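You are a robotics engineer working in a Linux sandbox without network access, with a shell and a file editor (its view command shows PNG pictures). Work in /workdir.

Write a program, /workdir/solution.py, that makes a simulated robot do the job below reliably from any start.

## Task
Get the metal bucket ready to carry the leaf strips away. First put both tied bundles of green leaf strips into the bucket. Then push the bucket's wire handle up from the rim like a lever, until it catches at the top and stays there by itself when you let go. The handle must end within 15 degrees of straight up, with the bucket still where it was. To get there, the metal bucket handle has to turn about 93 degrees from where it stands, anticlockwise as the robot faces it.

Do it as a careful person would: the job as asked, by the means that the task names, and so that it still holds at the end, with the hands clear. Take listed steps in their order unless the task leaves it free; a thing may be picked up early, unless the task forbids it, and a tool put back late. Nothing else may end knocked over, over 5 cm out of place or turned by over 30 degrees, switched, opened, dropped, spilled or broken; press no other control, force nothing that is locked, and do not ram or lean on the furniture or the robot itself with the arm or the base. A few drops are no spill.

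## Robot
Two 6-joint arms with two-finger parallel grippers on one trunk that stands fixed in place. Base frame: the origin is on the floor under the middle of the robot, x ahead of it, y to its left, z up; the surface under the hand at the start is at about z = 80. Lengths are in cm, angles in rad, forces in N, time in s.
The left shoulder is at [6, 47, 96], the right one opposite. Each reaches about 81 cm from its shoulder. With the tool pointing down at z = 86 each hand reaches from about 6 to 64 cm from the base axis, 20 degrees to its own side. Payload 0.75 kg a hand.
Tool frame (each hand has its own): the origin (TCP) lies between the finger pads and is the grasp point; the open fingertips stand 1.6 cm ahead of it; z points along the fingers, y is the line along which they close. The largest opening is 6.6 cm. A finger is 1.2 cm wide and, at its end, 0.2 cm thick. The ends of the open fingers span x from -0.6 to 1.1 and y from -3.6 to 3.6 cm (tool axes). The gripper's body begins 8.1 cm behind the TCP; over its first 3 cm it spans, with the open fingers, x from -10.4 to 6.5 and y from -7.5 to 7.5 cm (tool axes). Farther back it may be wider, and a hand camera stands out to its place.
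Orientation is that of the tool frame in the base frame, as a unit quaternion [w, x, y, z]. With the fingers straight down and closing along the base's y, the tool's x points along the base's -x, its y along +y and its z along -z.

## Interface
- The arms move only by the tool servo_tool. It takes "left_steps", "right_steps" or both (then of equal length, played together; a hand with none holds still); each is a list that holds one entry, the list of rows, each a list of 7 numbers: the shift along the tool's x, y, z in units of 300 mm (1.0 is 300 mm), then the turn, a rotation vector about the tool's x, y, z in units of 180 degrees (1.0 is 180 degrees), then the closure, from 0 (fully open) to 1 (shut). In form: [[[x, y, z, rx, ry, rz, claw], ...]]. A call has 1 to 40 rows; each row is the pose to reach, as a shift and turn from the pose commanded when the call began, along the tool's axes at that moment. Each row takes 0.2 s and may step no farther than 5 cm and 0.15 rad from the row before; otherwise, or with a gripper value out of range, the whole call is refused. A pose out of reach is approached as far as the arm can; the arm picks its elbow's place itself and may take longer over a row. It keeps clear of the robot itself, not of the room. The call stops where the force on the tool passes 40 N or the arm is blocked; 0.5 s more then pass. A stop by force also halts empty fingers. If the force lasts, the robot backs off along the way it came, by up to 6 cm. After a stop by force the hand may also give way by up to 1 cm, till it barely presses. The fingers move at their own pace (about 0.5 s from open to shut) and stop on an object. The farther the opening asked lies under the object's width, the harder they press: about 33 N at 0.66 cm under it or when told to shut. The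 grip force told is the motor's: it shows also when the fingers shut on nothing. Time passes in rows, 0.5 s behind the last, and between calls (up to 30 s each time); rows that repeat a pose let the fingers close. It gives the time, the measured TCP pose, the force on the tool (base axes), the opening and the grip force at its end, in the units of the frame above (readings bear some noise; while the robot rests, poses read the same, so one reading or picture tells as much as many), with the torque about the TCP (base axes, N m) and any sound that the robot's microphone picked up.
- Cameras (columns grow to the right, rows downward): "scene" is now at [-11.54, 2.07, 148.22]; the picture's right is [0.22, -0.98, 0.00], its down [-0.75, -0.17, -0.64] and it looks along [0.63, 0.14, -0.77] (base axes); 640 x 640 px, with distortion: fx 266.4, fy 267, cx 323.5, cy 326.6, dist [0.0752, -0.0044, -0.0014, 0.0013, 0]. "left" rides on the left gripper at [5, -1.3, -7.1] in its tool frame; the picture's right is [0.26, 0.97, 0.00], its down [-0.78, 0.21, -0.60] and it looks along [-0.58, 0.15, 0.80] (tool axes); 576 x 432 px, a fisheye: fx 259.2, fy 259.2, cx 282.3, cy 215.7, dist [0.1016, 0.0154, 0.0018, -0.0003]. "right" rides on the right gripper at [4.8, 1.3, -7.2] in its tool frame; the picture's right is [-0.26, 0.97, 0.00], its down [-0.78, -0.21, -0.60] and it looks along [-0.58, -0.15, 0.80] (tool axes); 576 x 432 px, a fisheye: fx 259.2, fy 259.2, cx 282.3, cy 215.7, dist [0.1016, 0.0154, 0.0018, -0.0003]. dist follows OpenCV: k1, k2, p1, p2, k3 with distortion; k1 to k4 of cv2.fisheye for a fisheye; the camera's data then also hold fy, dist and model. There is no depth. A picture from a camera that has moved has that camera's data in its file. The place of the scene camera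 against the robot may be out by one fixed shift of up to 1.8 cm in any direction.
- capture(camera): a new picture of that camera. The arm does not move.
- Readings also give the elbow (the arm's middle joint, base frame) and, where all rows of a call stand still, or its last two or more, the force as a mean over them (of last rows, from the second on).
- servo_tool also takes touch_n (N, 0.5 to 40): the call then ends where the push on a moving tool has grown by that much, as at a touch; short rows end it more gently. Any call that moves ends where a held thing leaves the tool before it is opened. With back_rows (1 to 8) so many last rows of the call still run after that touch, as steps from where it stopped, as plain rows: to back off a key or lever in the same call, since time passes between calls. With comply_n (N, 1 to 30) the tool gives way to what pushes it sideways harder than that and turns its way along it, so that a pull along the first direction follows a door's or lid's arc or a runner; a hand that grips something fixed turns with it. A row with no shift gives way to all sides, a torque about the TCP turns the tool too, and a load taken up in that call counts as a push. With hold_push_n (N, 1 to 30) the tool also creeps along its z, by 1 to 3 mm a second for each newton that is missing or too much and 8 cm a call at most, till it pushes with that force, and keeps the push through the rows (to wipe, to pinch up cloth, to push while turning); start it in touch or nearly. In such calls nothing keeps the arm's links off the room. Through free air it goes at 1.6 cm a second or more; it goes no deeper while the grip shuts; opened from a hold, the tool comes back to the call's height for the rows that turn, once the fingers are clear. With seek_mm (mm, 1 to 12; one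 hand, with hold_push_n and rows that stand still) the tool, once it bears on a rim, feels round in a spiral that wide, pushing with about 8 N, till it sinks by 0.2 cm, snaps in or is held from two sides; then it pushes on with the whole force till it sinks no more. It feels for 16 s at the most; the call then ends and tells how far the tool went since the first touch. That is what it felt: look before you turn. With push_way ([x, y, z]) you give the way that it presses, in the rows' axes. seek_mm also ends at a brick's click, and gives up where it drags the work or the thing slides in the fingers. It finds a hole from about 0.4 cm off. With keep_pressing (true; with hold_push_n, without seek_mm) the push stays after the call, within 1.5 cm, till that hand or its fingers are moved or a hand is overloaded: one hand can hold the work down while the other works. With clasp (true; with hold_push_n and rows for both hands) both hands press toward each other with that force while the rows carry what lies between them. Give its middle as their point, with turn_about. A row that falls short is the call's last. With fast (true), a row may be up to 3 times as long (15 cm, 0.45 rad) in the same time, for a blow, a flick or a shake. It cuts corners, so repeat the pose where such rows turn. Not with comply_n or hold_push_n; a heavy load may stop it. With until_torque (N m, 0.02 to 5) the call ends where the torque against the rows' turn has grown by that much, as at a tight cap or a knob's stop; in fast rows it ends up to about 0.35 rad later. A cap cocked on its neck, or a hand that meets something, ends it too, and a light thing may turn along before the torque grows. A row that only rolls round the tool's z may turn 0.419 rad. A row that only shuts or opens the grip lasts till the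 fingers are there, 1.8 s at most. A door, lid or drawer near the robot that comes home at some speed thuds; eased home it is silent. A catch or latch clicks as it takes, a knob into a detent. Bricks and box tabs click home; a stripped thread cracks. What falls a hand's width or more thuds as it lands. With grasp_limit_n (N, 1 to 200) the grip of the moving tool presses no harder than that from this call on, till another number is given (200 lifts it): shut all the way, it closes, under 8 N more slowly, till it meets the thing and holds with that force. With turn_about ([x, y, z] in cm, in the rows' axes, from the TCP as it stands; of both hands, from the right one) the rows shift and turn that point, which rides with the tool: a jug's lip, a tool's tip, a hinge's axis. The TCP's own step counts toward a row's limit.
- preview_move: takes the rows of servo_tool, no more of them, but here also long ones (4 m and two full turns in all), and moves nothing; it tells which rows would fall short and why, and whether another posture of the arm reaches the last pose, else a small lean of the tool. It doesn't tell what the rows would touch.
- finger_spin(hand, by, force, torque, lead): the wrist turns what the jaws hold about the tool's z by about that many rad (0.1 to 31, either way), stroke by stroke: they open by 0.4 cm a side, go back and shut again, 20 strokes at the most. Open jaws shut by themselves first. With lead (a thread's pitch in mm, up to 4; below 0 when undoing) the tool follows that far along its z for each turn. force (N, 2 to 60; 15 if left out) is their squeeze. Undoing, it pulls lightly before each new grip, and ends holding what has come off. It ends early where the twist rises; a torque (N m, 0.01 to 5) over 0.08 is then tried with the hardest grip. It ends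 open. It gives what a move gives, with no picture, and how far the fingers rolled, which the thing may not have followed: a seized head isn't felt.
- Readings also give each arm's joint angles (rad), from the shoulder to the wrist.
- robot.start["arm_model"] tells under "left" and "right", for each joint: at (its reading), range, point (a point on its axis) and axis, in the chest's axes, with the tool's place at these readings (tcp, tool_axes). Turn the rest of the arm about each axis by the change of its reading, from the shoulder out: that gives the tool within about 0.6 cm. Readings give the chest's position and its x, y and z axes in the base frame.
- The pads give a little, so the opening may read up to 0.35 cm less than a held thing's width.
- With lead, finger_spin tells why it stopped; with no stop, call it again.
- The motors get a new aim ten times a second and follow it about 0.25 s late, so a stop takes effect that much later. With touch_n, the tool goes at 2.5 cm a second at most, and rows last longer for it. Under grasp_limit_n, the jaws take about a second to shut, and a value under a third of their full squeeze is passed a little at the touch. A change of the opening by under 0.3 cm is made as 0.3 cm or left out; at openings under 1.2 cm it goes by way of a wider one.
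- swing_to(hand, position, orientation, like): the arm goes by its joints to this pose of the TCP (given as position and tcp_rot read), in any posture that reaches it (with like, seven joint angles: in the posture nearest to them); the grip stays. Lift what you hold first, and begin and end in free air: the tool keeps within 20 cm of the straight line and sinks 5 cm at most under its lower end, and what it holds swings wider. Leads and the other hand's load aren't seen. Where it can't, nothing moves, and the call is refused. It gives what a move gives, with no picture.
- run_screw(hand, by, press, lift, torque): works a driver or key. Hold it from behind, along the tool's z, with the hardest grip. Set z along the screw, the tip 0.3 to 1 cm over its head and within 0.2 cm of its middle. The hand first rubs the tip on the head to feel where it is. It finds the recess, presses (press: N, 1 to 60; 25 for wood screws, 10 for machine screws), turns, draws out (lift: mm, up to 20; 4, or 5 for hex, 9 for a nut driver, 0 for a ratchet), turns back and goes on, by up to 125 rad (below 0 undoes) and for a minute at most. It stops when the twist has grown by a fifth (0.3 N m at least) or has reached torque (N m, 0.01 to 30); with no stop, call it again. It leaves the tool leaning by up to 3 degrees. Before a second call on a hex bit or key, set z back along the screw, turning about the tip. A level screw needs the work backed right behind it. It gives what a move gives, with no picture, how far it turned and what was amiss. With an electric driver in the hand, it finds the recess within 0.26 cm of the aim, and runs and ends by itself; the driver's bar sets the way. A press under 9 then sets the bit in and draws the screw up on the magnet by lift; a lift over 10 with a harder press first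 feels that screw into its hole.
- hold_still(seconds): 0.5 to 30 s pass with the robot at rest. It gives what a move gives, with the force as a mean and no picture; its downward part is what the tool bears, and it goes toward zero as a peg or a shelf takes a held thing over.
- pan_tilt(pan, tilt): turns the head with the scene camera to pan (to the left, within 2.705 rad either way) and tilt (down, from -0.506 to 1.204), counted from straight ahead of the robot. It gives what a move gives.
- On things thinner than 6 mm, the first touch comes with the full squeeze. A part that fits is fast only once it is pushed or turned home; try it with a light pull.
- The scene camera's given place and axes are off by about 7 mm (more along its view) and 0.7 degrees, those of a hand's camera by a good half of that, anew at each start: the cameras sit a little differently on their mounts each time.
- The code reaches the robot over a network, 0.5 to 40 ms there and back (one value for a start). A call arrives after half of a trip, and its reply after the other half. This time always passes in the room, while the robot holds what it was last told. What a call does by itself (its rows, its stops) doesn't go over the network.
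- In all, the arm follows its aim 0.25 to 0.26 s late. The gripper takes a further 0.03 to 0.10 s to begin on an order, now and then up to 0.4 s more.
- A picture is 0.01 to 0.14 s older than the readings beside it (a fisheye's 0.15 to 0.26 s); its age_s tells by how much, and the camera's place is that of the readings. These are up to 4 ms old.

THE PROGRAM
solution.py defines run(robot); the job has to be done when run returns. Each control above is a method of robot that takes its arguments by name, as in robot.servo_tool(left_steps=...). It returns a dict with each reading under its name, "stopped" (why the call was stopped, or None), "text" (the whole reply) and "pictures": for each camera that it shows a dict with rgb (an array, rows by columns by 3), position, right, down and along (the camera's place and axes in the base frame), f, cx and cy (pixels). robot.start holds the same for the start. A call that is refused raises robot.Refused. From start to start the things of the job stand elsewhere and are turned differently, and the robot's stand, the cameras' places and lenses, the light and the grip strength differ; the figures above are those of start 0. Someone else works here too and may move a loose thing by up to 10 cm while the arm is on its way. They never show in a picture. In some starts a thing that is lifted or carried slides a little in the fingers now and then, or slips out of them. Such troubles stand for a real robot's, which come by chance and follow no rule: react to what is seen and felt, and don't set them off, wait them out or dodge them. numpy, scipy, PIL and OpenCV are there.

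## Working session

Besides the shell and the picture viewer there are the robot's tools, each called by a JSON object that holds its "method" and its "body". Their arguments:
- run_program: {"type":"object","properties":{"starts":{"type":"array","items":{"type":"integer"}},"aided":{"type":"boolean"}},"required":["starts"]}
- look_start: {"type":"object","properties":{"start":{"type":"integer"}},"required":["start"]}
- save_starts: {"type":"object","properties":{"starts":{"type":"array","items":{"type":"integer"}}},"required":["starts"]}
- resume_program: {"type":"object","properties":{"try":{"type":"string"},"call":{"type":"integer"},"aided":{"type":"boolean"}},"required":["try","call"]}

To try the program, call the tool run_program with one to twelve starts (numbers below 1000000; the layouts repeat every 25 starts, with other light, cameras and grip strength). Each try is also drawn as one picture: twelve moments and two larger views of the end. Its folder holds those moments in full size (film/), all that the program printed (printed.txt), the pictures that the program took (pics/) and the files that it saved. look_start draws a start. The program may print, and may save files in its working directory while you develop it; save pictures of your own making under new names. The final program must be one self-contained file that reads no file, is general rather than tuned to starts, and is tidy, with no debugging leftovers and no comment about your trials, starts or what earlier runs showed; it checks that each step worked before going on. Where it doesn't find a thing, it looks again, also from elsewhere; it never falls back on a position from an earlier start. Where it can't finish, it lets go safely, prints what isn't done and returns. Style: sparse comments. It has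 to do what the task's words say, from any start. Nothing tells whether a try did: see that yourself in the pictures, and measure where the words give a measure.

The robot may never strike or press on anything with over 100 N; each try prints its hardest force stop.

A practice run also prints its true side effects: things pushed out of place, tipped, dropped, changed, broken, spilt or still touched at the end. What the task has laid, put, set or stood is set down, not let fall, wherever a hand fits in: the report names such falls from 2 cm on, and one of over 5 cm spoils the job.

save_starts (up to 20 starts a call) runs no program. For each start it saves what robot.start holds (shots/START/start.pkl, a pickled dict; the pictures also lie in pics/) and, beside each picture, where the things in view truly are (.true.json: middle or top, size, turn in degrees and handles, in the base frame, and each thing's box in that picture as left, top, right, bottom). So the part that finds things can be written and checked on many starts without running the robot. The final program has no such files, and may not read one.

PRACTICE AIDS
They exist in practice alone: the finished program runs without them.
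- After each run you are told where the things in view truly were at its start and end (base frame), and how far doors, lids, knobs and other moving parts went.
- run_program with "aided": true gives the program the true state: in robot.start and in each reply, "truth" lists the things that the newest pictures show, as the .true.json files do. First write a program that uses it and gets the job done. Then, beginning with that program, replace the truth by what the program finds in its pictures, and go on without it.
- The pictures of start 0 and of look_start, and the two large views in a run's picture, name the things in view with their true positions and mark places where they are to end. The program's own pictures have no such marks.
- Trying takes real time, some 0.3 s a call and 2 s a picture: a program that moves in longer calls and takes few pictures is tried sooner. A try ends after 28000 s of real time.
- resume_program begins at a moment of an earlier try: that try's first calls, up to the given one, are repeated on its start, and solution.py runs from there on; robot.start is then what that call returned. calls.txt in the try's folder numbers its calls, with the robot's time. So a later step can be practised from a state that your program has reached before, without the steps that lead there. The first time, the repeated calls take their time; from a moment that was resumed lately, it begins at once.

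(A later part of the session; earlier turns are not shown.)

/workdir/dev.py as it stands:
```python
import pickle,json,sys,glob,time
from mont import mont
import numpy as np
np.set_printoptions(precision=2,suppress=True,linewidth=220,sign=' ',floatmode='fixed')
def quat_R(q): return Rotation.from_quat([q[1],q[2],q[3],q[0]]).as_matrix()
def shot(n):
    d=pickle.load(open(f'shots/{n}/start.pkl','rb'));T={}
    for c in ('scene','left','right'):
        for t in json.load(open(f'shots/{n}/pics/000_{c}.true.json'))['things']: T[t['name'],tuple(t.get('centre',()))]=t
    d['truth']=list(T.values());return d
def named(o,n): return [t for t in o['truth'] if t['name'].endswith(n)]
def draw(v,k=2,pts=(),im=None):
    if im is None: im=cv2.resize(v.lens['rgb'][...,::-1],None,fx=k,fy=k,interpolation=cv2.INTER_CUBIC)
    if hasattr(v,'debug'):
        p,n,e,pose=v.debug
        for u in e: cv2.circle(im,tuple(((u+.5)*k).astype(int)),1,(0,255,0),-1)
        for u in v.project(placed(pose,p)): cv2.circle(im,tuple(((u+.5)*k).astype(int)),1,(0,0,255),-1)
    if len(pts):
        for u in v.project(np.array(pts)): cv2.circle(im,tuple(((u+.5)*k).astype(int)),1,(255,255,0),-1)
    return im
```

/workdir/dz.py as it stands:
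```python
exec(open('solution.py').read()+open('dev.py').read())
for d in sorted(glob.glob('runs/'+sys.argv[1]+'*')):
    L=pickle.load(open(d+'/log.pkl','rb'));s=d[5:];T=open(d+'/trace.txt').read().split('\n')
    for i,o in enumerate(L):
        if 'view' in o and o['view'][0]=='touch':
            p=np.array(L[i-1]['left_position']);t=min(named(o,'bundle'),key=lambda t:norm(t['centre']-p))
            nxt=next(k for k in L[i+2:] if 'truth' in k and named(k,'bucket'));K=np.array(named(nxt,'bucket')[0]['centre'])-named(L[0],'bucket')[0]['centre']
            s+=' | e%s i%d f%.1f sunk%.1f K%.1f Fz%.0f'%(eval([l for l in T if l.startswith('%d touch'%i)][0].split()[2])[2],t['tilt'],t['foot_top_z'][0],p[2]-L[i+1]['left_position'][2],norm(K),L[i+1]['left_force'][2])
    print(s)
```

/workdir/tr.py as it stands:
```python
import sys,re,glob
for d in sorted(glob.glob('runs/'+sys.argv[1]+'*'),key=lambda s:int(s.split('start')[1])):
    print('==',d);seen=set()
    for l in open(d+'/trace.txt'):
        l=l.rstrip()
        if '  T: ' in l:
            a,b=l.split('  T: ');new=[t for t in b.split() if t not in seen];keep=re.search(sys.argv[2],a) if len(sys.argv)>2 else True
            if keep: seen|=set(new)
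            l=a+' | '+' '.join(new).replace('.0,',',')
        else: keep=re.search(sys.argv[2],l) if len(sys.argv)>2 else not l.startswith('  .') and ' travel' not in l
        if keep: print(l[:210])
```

View /workdir/v/a.png

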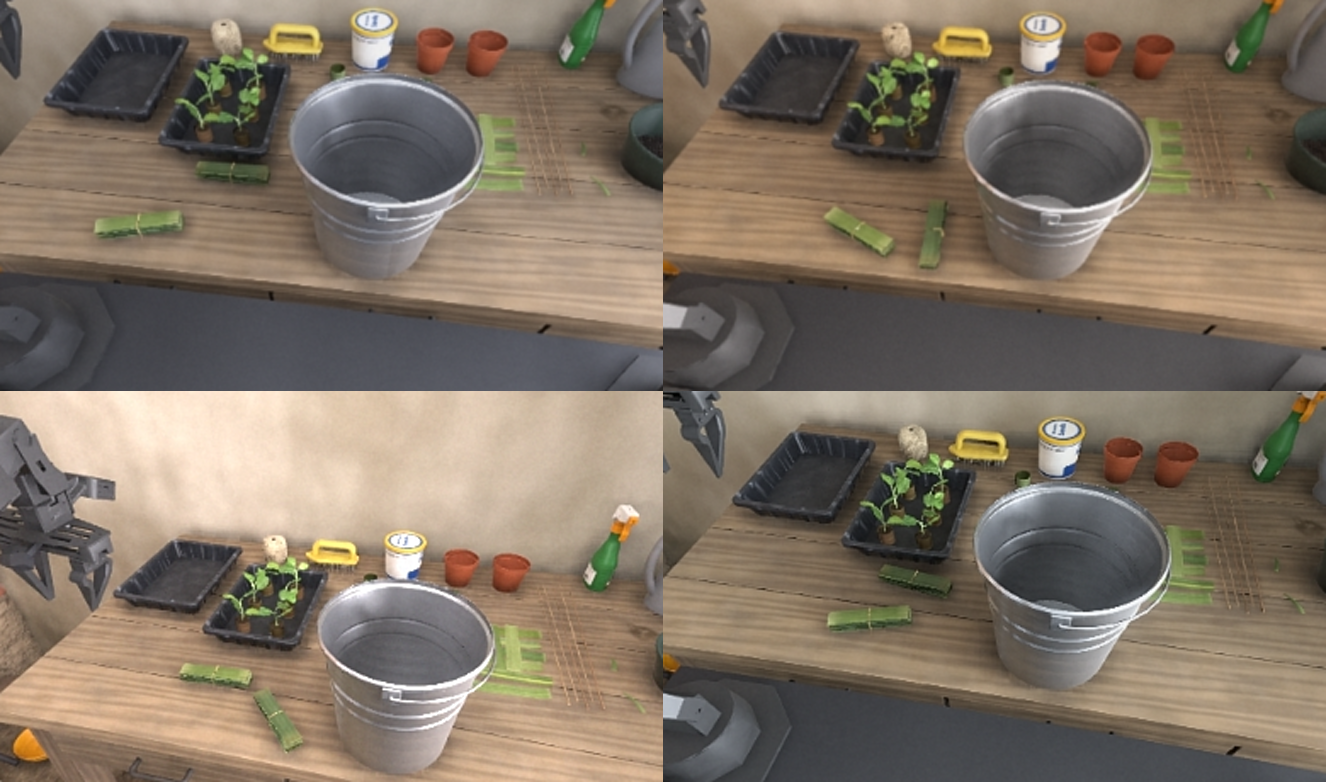

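{"method": "run_program", "body": {"starts": [247,248,211,228,204,229,202,212,242,239], "aided": true}}

```text
start 247: the program ran to its end; ended at 165 s after 95 calls; force stops 0; side effects: none; picture: runs/026_start247/film.png
truly, at the start (base frame, cm): fresh strip bundle middle [31.5, 42.6, 81.3], turned 104.0 degrees; metal bucket middle [36.0, -2.0, 93.0], turned 0.0 degrees; fresh strip bundle middle [47.2, 28.5, 81.3], turned -90.0 degrees; metal bucket handle middle [36.0, -11.3, 103.5], turned to 93.0 degrees (shut 93.0, open -93.0); leaf trimming middle [54.0, -48.5, 80.2], turned 25.0 degrees; part of a fresh leaf strip middle [52.2, -32.3, 80.4], turned to -3.8 degrees (shut 0.0, open 45.0); cabbage seedling middle [58.8, 37.8, 86.5], turned 0.0 degrees; part of a fresh leaf strip middle [52.1, -30.9, 80.2], turned to -3.8 degrees (shut 0.0, open 45.0)
truly, at the end (base frame, cm): fresh strip bundle middle [36.3, -3.7, 82.2], turned 62.0 degrees; metal bucket middle [36.1, -1.8, 93.0], turned 0.0 degrees; fresh strip bundle middle [33.3, -4.5, 85.0], turned 147.0 degrees; metal bucket handle middle [36.1, -2.5, 113.3], turned to 3.9 degrees (shut 93.0, open -93.0); leaf trimming middle [54.0, -48.5, 80.2], turned 25.0 degrees; part of a fresh leaf strip middle [52.2, -32.3, 80.4], turned to -3.8 degrees (shut 0.0, open 45.0)
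truly, parts that move: metal bucket handle turns from 93 (shut) to -93 (open) degrees: 93 at the start, 3.9 to 93 on the way, 3.9 at the end; part of a fresh leaf strip turns from 0 (shut) to 45 (open) degrees: -3.8 at the start, -3.8 to -3.8 on the way, -3.8 at the end; part of a fresh leaf strip turns from 0 (shut) to 45 (open) degrees: -3.8 at the start, -3.8 to -3.8 on the way, -3.8 at the end; left bench drawer slides from 0 (shut) to 320 (open) mm: 0 at the start, 0 to 0 on the way, 0 at the end; part of a fresh leaf strip turns from 0 (shut) to 45 (open) degrees: 0 at the start, 0 to 0 on the way, 0 at the end; part of a fresh leaf strip turns from 0 (shut) to 45 (open) degrees: 0 at the start, 0 to 0 on the way, 0 at the end; part of a fresh leaf strip turns from 0 (shut) to 45 (open) degrees: 0 at the start, 0 to 0 on the way, 0 at the end; part of a fresh leaf strip turns from 0 (shut) to 45 (open) degrees: -3.2 at the start, -3.2 to -3.2 on the way, -3.2 at the end
Done: both bundles are in the bucket and its handle stands upright.

start 248: the program ran to its end; ended at 152 s after 83 calls; force stops 0; side effects: fresh strip bundle was let fall 5 cm into its place; picture: runs/026_start248/film.png
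truly, at the start (base frame, cm): fresh strip bundle middle [31.4, 33.6, 81.3], turned 64.0 degrees; metal bucket middle [36.0, -2.0, 93.0], turned 0.0 degrees; fresh strip bundle middle [33.0, 18.9, 81.3], turned -176.0 degrees; metal bucket handle middle [36.0, -11.3, 103.5], turned to 93.0 degrees (shut 93.0, open -93.0); leaf trimming middle [54.0, -48.5, 80.2], turned 25.0 degrees; part of a fresh leaf strip middle [52.2, -32.3, 80.4], turned to -3.8 degrees (shut 0.0, open 45.0); cabbage seedling middle [58.8, 37.8, 86.5], turned 0.0 degrees; part of a fresh leaf strip middle [52.1, -30.9, 80.2], turned to -3.8 degrees (shut 0.0, open 45.0)
truly, at the end (base frame, cm): fresh strip bundle middle [36.8, -3.1, 81.7], turned -110.0 degrees; metal bucket middle [35.9, -1.6, 93.0], turned -1.0 degrees; fresh strip bundle middle [34.0, -2.7, 84.1], turned 3.0 degrees; metal bucket handle middle [35.9, -2.3, 113.3], turned to 4.3 degrees (shut 93.0, open -93.0); leaf trimming middle [54.0, -48.5, 80.2], turned 25.0 degrees; part of a fresh leaf strip middle [52.2, -32.3, 80.4], turned to -3.8 degrees (shut 0.0, open 45.0)
truly, parts that move: metal bucket handle turns from 93 (shut) to -93 (open) degrees: 93 at the start, 4.3 to 93 on the way, 4.3 at the end; part of a fresh leaf strip turns from 0 (shut) to 45 (open) degrees: -3.8 at the start, -3.8 to -3.8 on the way, -3.8 at the end; part of a fresh leaf strip turns from 0 (shut) to 45 (open) degrees: -3.8 at the start, -3.8 to -3.8 on the way, -3.8 at the end; left bench drawer slides from 0 (shut) to 320 (open) mm: 0 at the start, 0 to 0 on the way, 0 at the end; part of a fresh leaf strip turns from 0 (shut) to 45 (open) degrees: 0 at the start, 0 to 0 on the way, 0 at the end; part of a fresh leaf strip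 turns from 0 (shut) to 45 (open) degrees: 0 at the start, 0 to 0 on the way, 0 at the end; part of a fresh leaf strip turns from 0 (shut) to 45 (open) degrees: 0 at the start, 0 to 0 on the way, 0 at the end; part of a fresh leaf strip turns from 0 (shut) to 45 (open) degrees: -3.2 at the start, -3.2 to -3.2 on the way, -3.2 at the end
Done: both bundles are in the bucket and its handle stands upright.

start 211: the program ran to its end; ended at 148 s after 84 calls; force stops 0; side effects: fresh strip bundle was let fall 2 cm into its place; picture: runs/026_start211/film.png
truly, at the start (base frame, cm): fresh strip bundle middle [50.5, 42.3, 81.3], turned 93.0 degrees; metal bucket middle [46.0, 3.0, 93.0], turned 0.0 degrees; fresh strip bundle middle [42.2, 25.4, 81.3], turned 44.0 degrees; metal bucket handle middle [46.0, -6.3, 103.5], turned to 93.0 degrees (shut 93.0, open -93.0)
truly, at the end (base frame, cm): fresh strip bundle middle [47.3, 2.0, 81.7], turned -117.0 degrees; metal bucket middle [46.0, 3.3, 93.0], turned 0.0 degrees; fresh strip bundle middle [44.3, 1.4, 84.2], turned -8.0 degrees; metal bucket handle middle [46.0, 3.3, 113.3], turned to -0.2 degrees (shut 93.0, open -93.0)
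truly, parts that move: metal bucket handle turns from 93 (shut) to -93 (open) degrees: 93 at the start, -0.2 to 93 on the way, -0.2 at the end; left bench drawer slides from 0 (shut) to 320 (open) mm: 0 at the start, 0 to 0 on the way, 0 at the end; part of a fresh leaf strip turns from 0 (shut) to 45 (open) degrees: 3.2 at the start, 3.2 to 3.2 on the way, 3.2 at the end; part of a fresh leaf strip turns from 0 (shut) to 45 (open) degrees: -0 at the start, -0 to -0 on the way, -0 at the end; part of a fresh leaf strip turns from 0 (shut) to 45 (open) degrees: -0 at the start, -0 to -0 on the way, -0 at the end; part of a fresh leaf strip turns from 0 (shut) to 45 (open) degrees: 0 at the start, 0 to 0 on the way, 0 at the end; part of a fresh leaf strip turns from 0 (shut) to 45 (open) degrees: 0 at the start, 0 to 0 on the way, 0 at the end; part of a fresh leaf strip turns from 0 (shut) to 45 (open) degrees: 0 at the start, 0 to 0 on the way, 0 at the end
Done: both bundles are in the bucket and its handle stands upright.

start 228: the program ran to its end; ended at 180 s after 94 calls; force stops 0; side effects: none; picture: runs/026_start228/film.png
truly, at the start (base frame, cm): fresh strip bundle middle [34.6, 33.5, 81.3], turned 105.0 degrees; metal bucket middle [36.0, -2.0, 93.0], turned 0.0 degrees; fresh strip bundle middle [46.0, 27.8, 81.3], turned -98.0 degrees; metal bucket handle middle [36.0, -11.3, 103.5], turned to 93.0 degrees (shut 93.0, open -93.0); leaf trimming middle [54.0, -48.5, 80.2], turned 25.0 degrees; part of a fresh leaf strip middle [52.2, -32.3, 80.4], turned to -3.8 degrees (shut 0.0, open 45.0); part of a fresh leaf strip middle [52.1, -30.9, 80.2], turned to -3.8 degrees (shut 0.0, open 45.0)
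truly, at the end (base frame, cm): fresh strip bundle middle [38.7, -3.3, 81.7], turned -108.0 degrees; metal bucket middle [36.2, -1.8, 93.0], turned 1.0 degrees; fresh strip bundle middle [37.0, -4.1, 84.3], turned -174.0 degrees; metal bucket handle middle [36.1, -0.6, 113.2], turned to -7.0 degrees (shut 93.0, open -93.0); leaf trimming middle [54.0, -48.5, 80.2], turned 25.0 degrees; part of a fresh leaf strip middle [52.2, -32.3, 80.4], turned to -3.8 degrees (shut 0.0, open 45.0)
truly, parts that move: metal bucket handle turns from 93 (shut) to -93 (open) degrees: 93 at the start, -7 to 93 on the way, -7 at the end; part of a fresh leaf strip turns from 0 (shut) to 45 (open) degrees: -3.8 at the start, -3.8 to -3.8 on the way, -3.8 at the end; part of a fresh leaf strip turns from 0 (shut) to 45 (open) degrees: -3.8 at the start, -3.8 to -3.8 on the way, -3.8 at the end; left bench drawer slides from 0 (shut) to 320 (open) mm: 0 at the start, 0 to 0 on the way, 0 at the end; part of a fresh leaf strip turns from 0 (shut) to 45 (open) degrees: 3.8 at the start, 3.8 to 3.8 on the way, 3.8 at the end; part of a fresh leaf strip turns from 0 (shut) to 45 (open) degrees: 3.7 at the start, 3.7 to 3.7 on the way, 3.7 at the end; part of a fresh leaf strip turns from 0 (shut) to 45 (open) degrees: 3.2 at the start, 3.2 to 3.2 on the way, 3.2 at the end; part of a fresh leaf strip turns from 0 (shut) to 45 (open) degrees: -0 at the start, -0 to -0 on the way, -0 at the end
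Done: both bundles are in the bucket and its handle stands upright.

start 204: the program ran to its end; ended at 152 s after 87 calls; force stops 0; side effects: fresh strip bundle was let fall 3 cm into its place; picture: runs/026_start204/film.png
truly, at the start (base frame, cm): fresh strip bundle middle [44.3, 35.5, 81.3], turned 28.0 degrees; metal bucket middle [41.0, -7.0, 93.0], turned 0.0 degrees; fresh strip bundle middle [44.3, 19.7, 81.3], turned 170.0 degrees; metal bucket handle middle [41.0, -16.3, 103.5], turned to 93.0 degrees (shut 93.0, open -93.0)
truly, at the end (base frame, cm): fresh strip bundle middle [40.8, -7.2, 82.2], turned 37.0 degrees; metal bucket middle [41.0, -6.7, 93.0], turned 0.0 degrees; fresh strip bundle middle [42.3, -8.7, 85.1], turned -53.0 degrees; metal bucket handle middle [41.0, -7.0, 113.3], turned to 1.9 degrees (shut 93.0, open -93.0)
truly, parts that move: metal bucket handle turns from 93 (shut) to -93 (open) degrees: 93 at the start, 1.9 to 93 on the way, 1.9 at the end; left bench drawer slides from 0 (shut) to 320 (open) mm: 0 at the start, 0 to 0 on the way, 0 at the end; part of a fresh leaf strip turns from 0 (shut) to 45 (open) degrees: 0 at the start, 0 to 0 on the way, 0 at the end; part of a fresh leaf strip turns from 0 (shut) to 45 (open) degrees: 0 at the start, 0 to 0 on the way, 0 at the end; part of a fresh leaf strip turns from 0 (shut) to 45 (open) degrees: 0 at the start, 0 to 0 on the way, 0 at the end; part of a fresh leaf strip turns from 0 (shut) to 45 (open) degrees: 0 at the start, 0 to 0 on the way, 0 at the end; part of a fresh leaf strip turns from 0 (shut) to 45 (open) degrees: -3.2 at the start, -3.2 to -3.2 on the way, -3.2 at the end; middle bench drawer slides from 0 (shut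) to 320 (open) mm: 0 at the start, 0 to 0 on the way, 0 at the end
Done: both bundles are in the bucket and its handle stands upright.

start 229: the program ran to its end; ended at 180 s after 102 calls; force stops 0; side effects: none; picture: runs/026_start229/film.png
truly, at the start (base frame, cm): fresh strip bundle middle [44.3, 35.5, 81.3], turned 28.0 degrees; metal bucket middle [41.0, -7.0, 93.0], turned 0.0 degrees; fresh strip bundle middle [44.3, 19.7, 81.3], turned 170.0 degrees; metal bucket handle middle [41.0, -16.3, 103.5], turned to 93.0 degrees (shut 93.0, open -93.0)
truly, at the end (base frame, cm): fresh strip bundle middle [42.4, -7.6, 81.7], turned 69.0 degrees; metal bucket middle [41.1, -6.8, 93.0], turned 0.0 degrees; fresh strip bundle middle [39.3, -8.1, 84.1], turned 3.0 degrees; metal bucket handle middle [41.1, -6.9, 113.3], turned to 0.4 degrees (shut 93.0, open -93.0)
truly, parts that move: metal bucket handle turns from 93 (shut) to -93 (open) degrees: 93 at the start, 0.4 to 93 on the way, 0.4 at the end; left bench drawer slides from 0 (shut) to 320 (open) mm: 0 at the start, 0 to 0 on the way, 0 at the end; part of a fresh leaf strip turns from 0 (shut) to 45 (open) degrees: 0 at the start, 0 to 0 on the way, 0 at the end; part of a fresh leaf strip turns from 0 (shut) to 45 (open) degrees: 0 at the start, 0 to 0 on the way, 0 at the end; part of a fresh leaf strip turns from 0 (shut) to 45 (open) degrees: 0 at the start, 0 to 0 on the way, 0 at the end; part of a fresh leaf strip turns from 0 (shut) to 45 (open) degrees: 0 at the start, 0 to 0 on the way, 0 at the end; part of a fresh leaf strip turns from 0 (shut) to 45 (open) degrees: -3.2 at the start, -3.2 to -3.2 on the way, -3.2 at the end; middle bench drawer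 slides from 0 (shut) to 320 (open) mm: 0 at the start, 0 to 0 on the way, 0 at the end
Done: both bundles are in the bucket and its handle stands upright.

start 202: the program ran to its end; ended at 187 s after 102 calls; force stops 0; side effects: none; picture: runs/026_start202/film.png
truly, at the start (base frame, cm): fresh strip bundle middle [36.7, 32.1, 81.3], turned -150.0 degrees; metal bucket middle [36.0, -2.0, 93.0], turned 0.0 degrees; fresh strip bundle middle [42.1, 16.6, 81.3], turned -174.0 degrees; metal bucket handle middle [36.0, -11.3, 103.5], turned to 93.0 degrees (shut 93.0, open -93.0); leaf trimming middle [54.0, -48.5, 80.2], turned 25.0 degrees; part of a fresh leaf strip middle [52.2, -32.3, 80.4], turned to -3.8 degrees (shut 0.0, open 45.0); cabbage seedling middle [58.8, 37.8, 86.5], turned 0.0 degrees; part of a fresh leaf strip middle [52.1, -30.9, 80.2], turned to -3.8 degrees (shut 0.0, open 45.0)
truly, at the end (base frame, cm): fresh strip bundle middle [38.9, -2.5, 81.7], turned -102.0 degrees; metal bucket middle [36.0, -1.9, 93.0], turned 0.0 degrees; fresh strip bundle middle [35.7, -3.6, 84.0], turned -3.0 degrees; metal bucket handle middle [36.0, -1.6, 113.3], turned to -2.1 degrees (shut 93.0, open -93.0); leaf trimming middle [54.0, -48.5, 80.2], turned 25.0 degrees; part of a fresh leaf strip middle [52.2, -32.3, 80.4], turned to -3.8 degrees (shut 0.0, open 45.0)
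truly, parts that move: metal bucket handle turns from 93 (shut) to -93 (open) degrees: 93 at the start, -2.1 to 93 on the way, -2.1 at the end; part of a fresh leaf strip turns from 0 (shut) to 45 (open) degrees: -3.8 at the start, -3.8 to -3.8 on the way, -3.8 at the end; part of a fresh leaf strip turns from 0 (shut) to 45 (open) degrees: -3.8 at the start, -3.8 to -3.8 on the way, -3.8 at the end; left bench drawer slides from 0 (shut) to 320 (open) mm: 0 at the start, 0 to 0 on the way, 0 at the end; middle bench drawer slides from 0 (shut) to 320 (open) mm: 0 at the start, 0 to 0 on the way, 0 at the end; part of a fresh leaf strip turns from 0 (shut) to 45 (open) degrees: 3.8 at the start, 3.8 to 3.8 on the way, 3.8 at the end; part of a fresh leaf strip turns from 0 (shut) to 45 (open) degrees: 3.7 at the start, 3.7 to 3.7 on the way, 3.7 at the end; part of a fresh leaf strip turns from 0 (shut) to 45 (open) degrees: 3.2 at the start, 3.2 to 3.2 on the way, 3.2 at the end
Done: both bundles are in the bucket and its handle stands upright.

start 212: the program ran to its end; ended at 185 s after 100 calls; force stops 0; side effects: none; picture: runs/026_start212/film.png
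truly, at the start (base frame, cm): fresh strip bundle middle [47.2, 33.3, 81.3], turned -16.0 degrees; metal bucket middle [46.0, -2.0, 93.0], turned 0.0 degrees; fresh strip bundle middle [41.7, 23.0, 81.3], turned -170.0 degrees; metal bucket handle middle [46.0, -11.3, 103.5], turned to 93.0 degrees (shut 93.0, open -93.0)
truly, at the end (base frame, cm): fresh strip bundle middle [46.8, -3.0, 81.7], turned 85.0 degrees; metal bucket middle [46.0, -1.7, 93.0], turned 0.0 degrees; fresh strip bundle middle [45.2, -4.7, 84.3], turned -1.0 degrees; metal bucket handle middle [46.0, -1.7, 113.3], turned to -0.3 degrees (shut 93.0, open -93.0)
truly, parts that move: metal bucket handle turns from 93 (shut) to -93 (open) degrees: 93 at the start, -0.3 to 93 on the way, -0.3 at the end; left bench drawer slides from 0 (shut) to 320 (open) mm: 0 at the start, 0 to 0 on the way, 0 at the end; part of a fresh leaf strip turns from 0 (shut) to 45 (open) degrees: -0 at the start, -0 to -0 on the way, -0 at the end; part of a fresh leaf strip turns from 0 (shut) to 45 (open) degrees: -0 at the start, -0 to -0 on the way, -0 at the end; part of a fresh leaf strip turns from 0 (shut) to 45 (open) degrees: 0 at the start, 0 to 0 on the way, 0 at the end; part of a fresh leaf strip turns from 0 (shut) to 45 (open) degrees: 0 at the start, 0 to 0 on the way, 0 at the end; part of a fresh leaf strip turns from 0 (shut) to 45 (open) degrees: 0 at the start, 0 to 0 on the way, 0 at the end; part of a fresh leaf strip turns from 0 (shut) to 45 (open) degrees: -0 at the start, -0 to -0 on the way, -0 at the end
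Done: both bundles are in the bucket and its handle stands upright.

start 242: the program ran to its end; ended at 178 s after 107 calls; force stops 0; side effects: none; picture: runs/026_start242/film.png
truly, at the start (base frame, cm): fresh strip bundle middle [43.0, 39.9, 81.3], turned 113.0 degrees; metal bucket middle [36.0, 3.0, 93.0], turned 0.0 degrees; fresh strip bundle middle [38.4, 24.7, 81.3], turned -152.0 degrees; metal bucket handle middle [36.0, -6.3, 103.5], turned to 93.0 degrees (shut 93.0, open -93.0); leaf trimming middle [54.0, -43.5, 80.2], turned 25.0 degrees; cabbage seedling middle [58.8, 42.8, 86.5], turned 0.0 degrees
truly, at the end (base frame, cm): fresh strip bundle middle [39.6, 1.6, 81.7], turned -118.0 degrees; metal bucket middle [36.1, 3.5, 93.0], turned 0.0 degrees; fresh strip bundle middle [36.1, 2.5, 83.8], turned 3.0 degrees; metal bucket handle middle [36.1, 3.6, 113.3], turned to -0.3 degrees (shut 93.0, open -93.0); leaf trimming middle [54.0, -43.5, 80.2], turned 25.0 degrees; cabbage seedling middle [58.8, 42.8, 86.5], turned 0.0 degrees
truly, parts that move: metal bucket handle turns from 93 (shut) to -93 (open) degrees: 93 at the start, -0.3 to 93 on the way, -0.3 at the end; left bench drawer slides from 0 (shut) to 320 (open) mm: 0 at the start, 0 to 0 on the way, 0 at the end; part of a fresh leaf strip turns from 0 (shut) to 45 (open) degrees: 3.8 at the start, 3.8 to 3.8 on the way, 3.8 at the end; part of a fresh leaf strip turns from 0 (shut) to 45 (open) degrees: 3.7 at the start, 3.7 to 3.7 on the way, 3.7 at the end; part of a fresh leaf strip turns from 0 (shut) to 45 (open) degrees: 3.2 at the start, 3.2 to 3.2 on the way, 3.2 at the end; part of a fresh leaf strip turns from 0 (shut) to 45 (open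) degrees: -0 at the start, -0 to -0 on the way, -0 at the end; part of a fresh leaf strip turns from 0 (shut) to 45 (open) degrees: -0 at the start, -0 to -0 on the way, -0 at the end; part of a fresh leaf strip turns from 0 (shut) to 45 (open) degrees: 0 at the start, 0 to 0 on the way, 0 at the end
Done: both bundles are in the bucket and its handle stands upright.

start 239: the program ran to its end; ended at 169 s after 120 calls; force stops 0; side effects: none; picture: runs/026_start239/film.png
truly, at the start (base frame, cm): fresh strip bundle middle [38.8, 31.1, 81.3], turned 174.0 degrees; metal bucket middle [41.0, -12.0, 93.0], turned 0.0 degrees; fresh strip bundle middle [42.9, 12.6, 81.3], turned -174.0 degrees; metal bucket handle middle [41.0, -21.3, 103.5], turned to 93.0 degrees (shut 93.0, open -93.0); part of a fresh leaf strip middle [57.2, -42.3, 80.4], turned to -3.8 degrees (shut 0.0, open 45.0)
truly, at the end (base frame, cm): metal bucket middle [41.0, -12.0, 93.0], turned 0.0 degrees; fresh strip bundle middle [41.9, 2.7, 81.3], turned -171.0 degrees; metal bucket handle middle [41.0, -21.3, 103.5], turned to 93.0 degrees (shut 93.0, open -93.0); part of a fresh leaf strip middle [57.2, -42.3, 80.4], turned to -3.8 degrees (shut 0.0, open 45.0)
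truly, parts that move: metal bucket handle turns from 93 (shut) to -93 (open) degrees: 93 at the start, 93 to 93 on the way, 93 at the end; part of a fresh leaf strip turns from 0 (shut) to 45 (open) degrees: -3.8 at the start, -3.8 to -3.8 on the way, -3.8 at the end; left bench drawer slides from 0 (shut) to 320 (open) mm: 0 at the start, 0 to 0 on the way, 0 at the end; part of a fresh leaf strip turns from 0 (shut) to 45 (open) degrees: 0 at the start, 0 to 0 on the way, 0 at the end; part of a fresh leaf strip turns from 0 (shut) to 45 (open) degrees: 0 at the start, 0 to 0 on the way, 0 at the end; part of a fresh leaf strip turns from 0 (shut) to 45 (open) degrees: 0 at the start, 0 to 0 on the way, 0 at the end; middle bench drawer slides from 0 (shut) to 320 (open) mm: 0 at the start, 0 to 0 on the way, 0 at the end; part of a fresh leaf strip turns from 0 (shut) to 45 (open) degrees: -0 at the start, -0 to -0 on the way, -0 at the end
Setback: a bundle lies where the hand cannot take it
Setback: a bundle lies where the hand cannot take it
Setback: a bundle lies where the hand cannot take it
Setback: a bundle lies where the hand cannot take it
Setback: a bundle lies where the hand cannot take it
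Setback: a bundle lies where the hand cannot take it
Setback: a bundle lies where the hand cannot take it
Setback: a bundle lies where the hand cannot take it
Setback: a bundle lies where the hand cannot take it
Setback: a bundle lies where the hand cannot take it
Setback: a bundle lies where the hand cannot take it
Setback: a bundle lies where the hand cannot take it
Setback: a bundle lies where the hand cannot take it
Setback: a bundle lies where the hand cannot take it
Setback: a bundle lies where the hand cannot take it
Setback: a bundle lies where the hand cannot take it
Not done: the bundles are not both in the bucket, and the handle has not been raised.
```

```bash
cd /workdir && python dz.py 026; for s in 248 211 204; do python tr.py 026_start$s '.' | grep -B3 -A1 ' touch' | sed 's/ q \[.*lead.*\] F/ F/' | cut -c1-190; done; python tr.py 026_start239 'bundles|grasp|measure' | head -30 | cut -c1-150
```

```text
026_start202 | e-0.02 i53 f81.0 sunk4.2 K0.0 Fz-1 | e0.03 i9 f80.0 sunk1.0 K0.0 Fz6 | e-0.02 i61 f81.5 sunk3.4 K0.0 Fz2
026_start204 | e-0.04 i77 f81.1 sunk2.3 K0.0 Fz2 | e-0.64 i61 f81.2 sunk3.2 K0.0 Fz5
026_start211 | e-0.31 i83 f80.5 sunk2.7 K0.0 Fz-5 | e-0.33 i56 f81.3 sunk3.3 K0.0 Fz6
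026_start212 | e0.07 i2 f80.7 sunk1.0 K0.0 Fz6 | e0.04 i68 f81.1 sunk3.1 K0.0 Fz4 | e-1.12 i64 f80.4 sunk2.8 K0.0 Fz2
026_start228 | e-0.01 i62 f80.9 sunk3.2 K0.0 Fz6 | e-0.01 i58 f81.2 sunk3.2 K0.0 Fz6
026_start229 | e0.28 i66 f81.1 sunk3.5 K0.0 Fz3 | e0.11 i3 f80.4 sunk1.0 K0.0 Fz7 | e-0.2 i64 f80.7 sunk3.5 K0.0 Fz3
026_start239 | e-0.01 i2 f80.9 sunk1.0 K0.0 Fz7 | e-0.23 i74 f80.6 sunk2.7 K0.0 Fz-2
026_start242 | e-0.05 i60 f80.8 sunk3.3 K0.0 Fz5 | e0.02 i3 f80.5 sunk1.0 K0.0 Fz6 | e-0.21 i68 f80.7 sunk3.1 K0.0 Fz6
026_start247 | e-0.0 i63 f80.5 sunk3.6 K0.0 Fz5 | e0.0 i64 f80.7 sunk3.2 K0.0 Fz6
026_start248 | e0.13 i56 f81.6 sunk3.2 K0.0 Fz6 | e0.07 i59 f80.8 sunk3.7 K0.0 Fz6
  . 24 t40.9 l goal [38.2,-7.0,95.4] err [0.03,0.05,-0.09] F [-4.0,5.8,1.2]
25 hold [5.78,0.9,31.02] [5.82,0.85,32.44] 3.17 | b[38.1,-3.4,90.4,-98,56,82.9]
  . 26 t42.4 l goal [38.2,-7.0,93.9] err [0.02,0.09,0.13] F [1.8,-3.9,6.2]
27 touch [0.02,0.09,0.13] | b[38.1,-3.4,89.1,-98,56,81.6]
  . 28 t45.1 l goal [38.1,-6.9,90.6] err [0.08,-0.01,0.19] F [0.8,-1.2,5.6]
--
  . 52 t89.9 l goal [38.4,-7.4,95.7] err [0.08,-0.01,0.62] F [1.5,-2.8,6.8]
53 hold [6.51,1.14,23.23] [6.5,1.19,23.74] 3.26 | b[34.7,-6.6,90.5,-16,60,82.9]
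  . 54 t91.6 l goal [38.4,-7.4,94.1] err [0.05,-0.01,0.07] F [1.3,-4.1,4.7]
55 touch [0.05,-0.01,0.07] | b[34.7,-6.5,88.5,-18,59,80.8]
  . 56 t94.5 l goal [38.4,-7.4,90.5] err [0.09,0.12,0.06] F [2.1,-3.8,5.8]
  . 24 t42.0 l goal [48.9,0.7,97.3] err [0.01,0.06,0.15] F [-1.7,1.7,4.2]
25 hold [7.01,0.92,60.12] [7.02,0.88,60.18] 3.15 | b[49.1,1.2,90.7,-150,87,82.4]
  . 26 t43.5 l goal [48.7,0.9,95.9] err [0.1,0.06,-0.31] F [-17.3,18.1,-4.7]
27 touch [0.1,0.06,-0.31] | b[48.8,1.7,88.8,-131,83,80.5]
  . 28 t46.1 l goal [48.2,1.5,93.1] err [0.09,0.01,-0.25] F [-21.2,20.6,-4.9]
--
  . 54 t87.3 l goal [49.9,-0.4,95.8] err [0.13,-0.07,0.55] F [-10.7,10.7,2.1]
55 hold [6.0,1.04,35.64] [6.02,0.96,36.54] 3.16 | b[46.2,-0.5,90.8,-6,63,82.9]
  . 56 t88.8 l goal [49.8,-0.3,94.4] err [0.12,-0.11,-0.33] F [-2.1,1.4,2.9]
57 touch [0.12,-0.11,-0.33] | b[47.2,1.6,81.7,-117,0,80.4] b[45.7,-0.1,88.9,-12,56,81.3]
  . 58 t91.6 l goal [49.5,0.1,91.0] err [0.12,-0.03,-0.26] F [4.2,-5.3,5.9]
  . 30 t44.6 l goal [41.3,-12.3,96.5] err [0.12,0.17,-0.18] F [-17.7,30.5,-6.2]
31 hold [6.47,1.12,47.83] [6.54,1.0,48.8] 3.2 | b[44.6,-9.3,90.3,48,79,82.0]
  . 32 t45.9 l goal [41.1,-12.0,95.4] err [0.01,-0.02,-0.04] F [-18.4,31.0,-6.5]
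33 touch [0.01,-0.02,-0.04] | b[44.2,-9,89.4,53,77,81.1]
  . 34 t48.5 l goal [40.5,-11.1,92.6] err [0.15,-0.26,0.58] F [-3.9,5.7,2.0]
--
  . 58 t91.3 l goal [41.3,-12.3,96.2] err [0.02,-0.07,0.4] F [-19.0,30.0,-4.8]
59 hold [6.27,1.25,36.7] [6.26,1.24,36.95] 3.2 | b[40.8,-10.7,91,-4,69,82.9]
  . 60 t92.8 l goal [41.1,-12.0,95.0] err [0.21,0.37,-0.64] F [1.8,-2.5,3.5]
61 touch [0.21,0.37,-0.64] | b[41.6,-8.6,82.6,39,55,80.4] b[40.4,-9.4,89,-13,61,81.2]
  . 62 t95.7 l goal [40.4,-10.9,91.6] err [0.31,0.32,-0.43] F [2.3,-4.3,5.4]
== runs/026_start239
1 bundles [37.5,32.0,0.0] [41.5,13.5,7.5]
3 grasp 2.6 [37.5,32.0] 180.0 0.0 15.0 0.0 0.0
5 measure [37.85,31.46] [-5.94,-0.2,-0.18] [-0.04,-0.04] 0.78 | b[38.8,31.1,81.3,174,0,80.0] K[41,-12,93,0,0,80.0] b[42.9,12.6,81.3,-174,0,80.0] H93.0
7 measure [37.69,31.64] [174.16,-0.02,-0.19] [-0.09,-0.03] 0.84 | 
9 measure [38.69,31.75] [174.12,-0.13,-0.84] [-0.34,-0.02] 0.94 | 
11 grasp 2.6 [38.5,31.0] 172.5 0.0 15.0 0.0 0.0
13 measure [38.01,31.29] [-5.74,-0.0,-0.07] [-0.03,-0.02] 0.86 | 
15 measure [37.7,31.6] [174.36,0.01,-0.15] [-0.09,-0.03] 0.83 | 
17 measure [38.71,31.72] [174.16,-0.14,-0.86] [-0.35,-0.02] 0.92 | 
19 grasp 2.6 [38.5,31.0] 172.5 0.0 15.0 0.0 0.0
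21 measure [38.08,31.24] [-5.71,-0.01,-0.08] [-0.04,-0.02] 0.86 | 
23 measure [37.66,31.62] [174.46,0.01,-0.13] [-0.11,-0.03] 0.83 | 
25 measure [38.7,31.73] [174.16,-0.13,-0.85] [-0.37,-0.03] 0.92 | 
27 grasp 2.6 [38.5,31.0] 172.5 0.0 15.0 0.0 0.0
29 measure [38.02,31.32] [-5.74,-0.0,-0.06] [-0.04,-0.02] 0.86 | 
31 measure [37.7,31.58] [174.48,0.01,-0.14] [-0.1,-0.03] 0.84 | 
33 measure [38.69,31.73] [174.15,-0.14,-0.84] [-0.34,-0.02] 0.92 | 
35 grasp 2.6 [38.5,31.0] 172.5 0.0 15.0 0.0 0.0
37 measure [37.91,31.28] [-5.96,-0.01,-0.05] [-0.04,-0.02] 0.86 | 
39 measure [37.64,31.59] [174.45,0.0,-0.16] [-0.1,-0.04] 0.84 | 
41 measure [38.71,31.74] [174.2,-0.14,-0.86] [-0.38,-0.03] 0.92 | 
43 grasp 2.6 [38.5,31.0] 172.5 0.0 15.0 0.0 0.0
45 measure [38.0,31.19] [-6.02,-0.01,-0.06] [-0.04,-0.02] 0.86 | 
47 measure [37.69,31.56] [174.43,0.02,-0.15] [-0.1,-0.03] 0.83 | 
49 measure [38.73,31.73] [174.29,-0.15,-0.86] [-0.37,-0.03] 0.92 | 
51 grasp 2.6 [38.5,31.0] 172.5 0.0 15.0 0.0 0.0
53 measure [37.96,31.33] [-5.96,0.0,-0.05] [-0.04,-0.02] 0.86 | 
55 measure [37.69,31.56] [174.45,-0.0,-0.18] [-0.09,-0.03] 0.83 | 
57 measure [38.66,31.73] [174.27,-0.14,-0.83] [-0.34,-0.02] 0.92 | 
```

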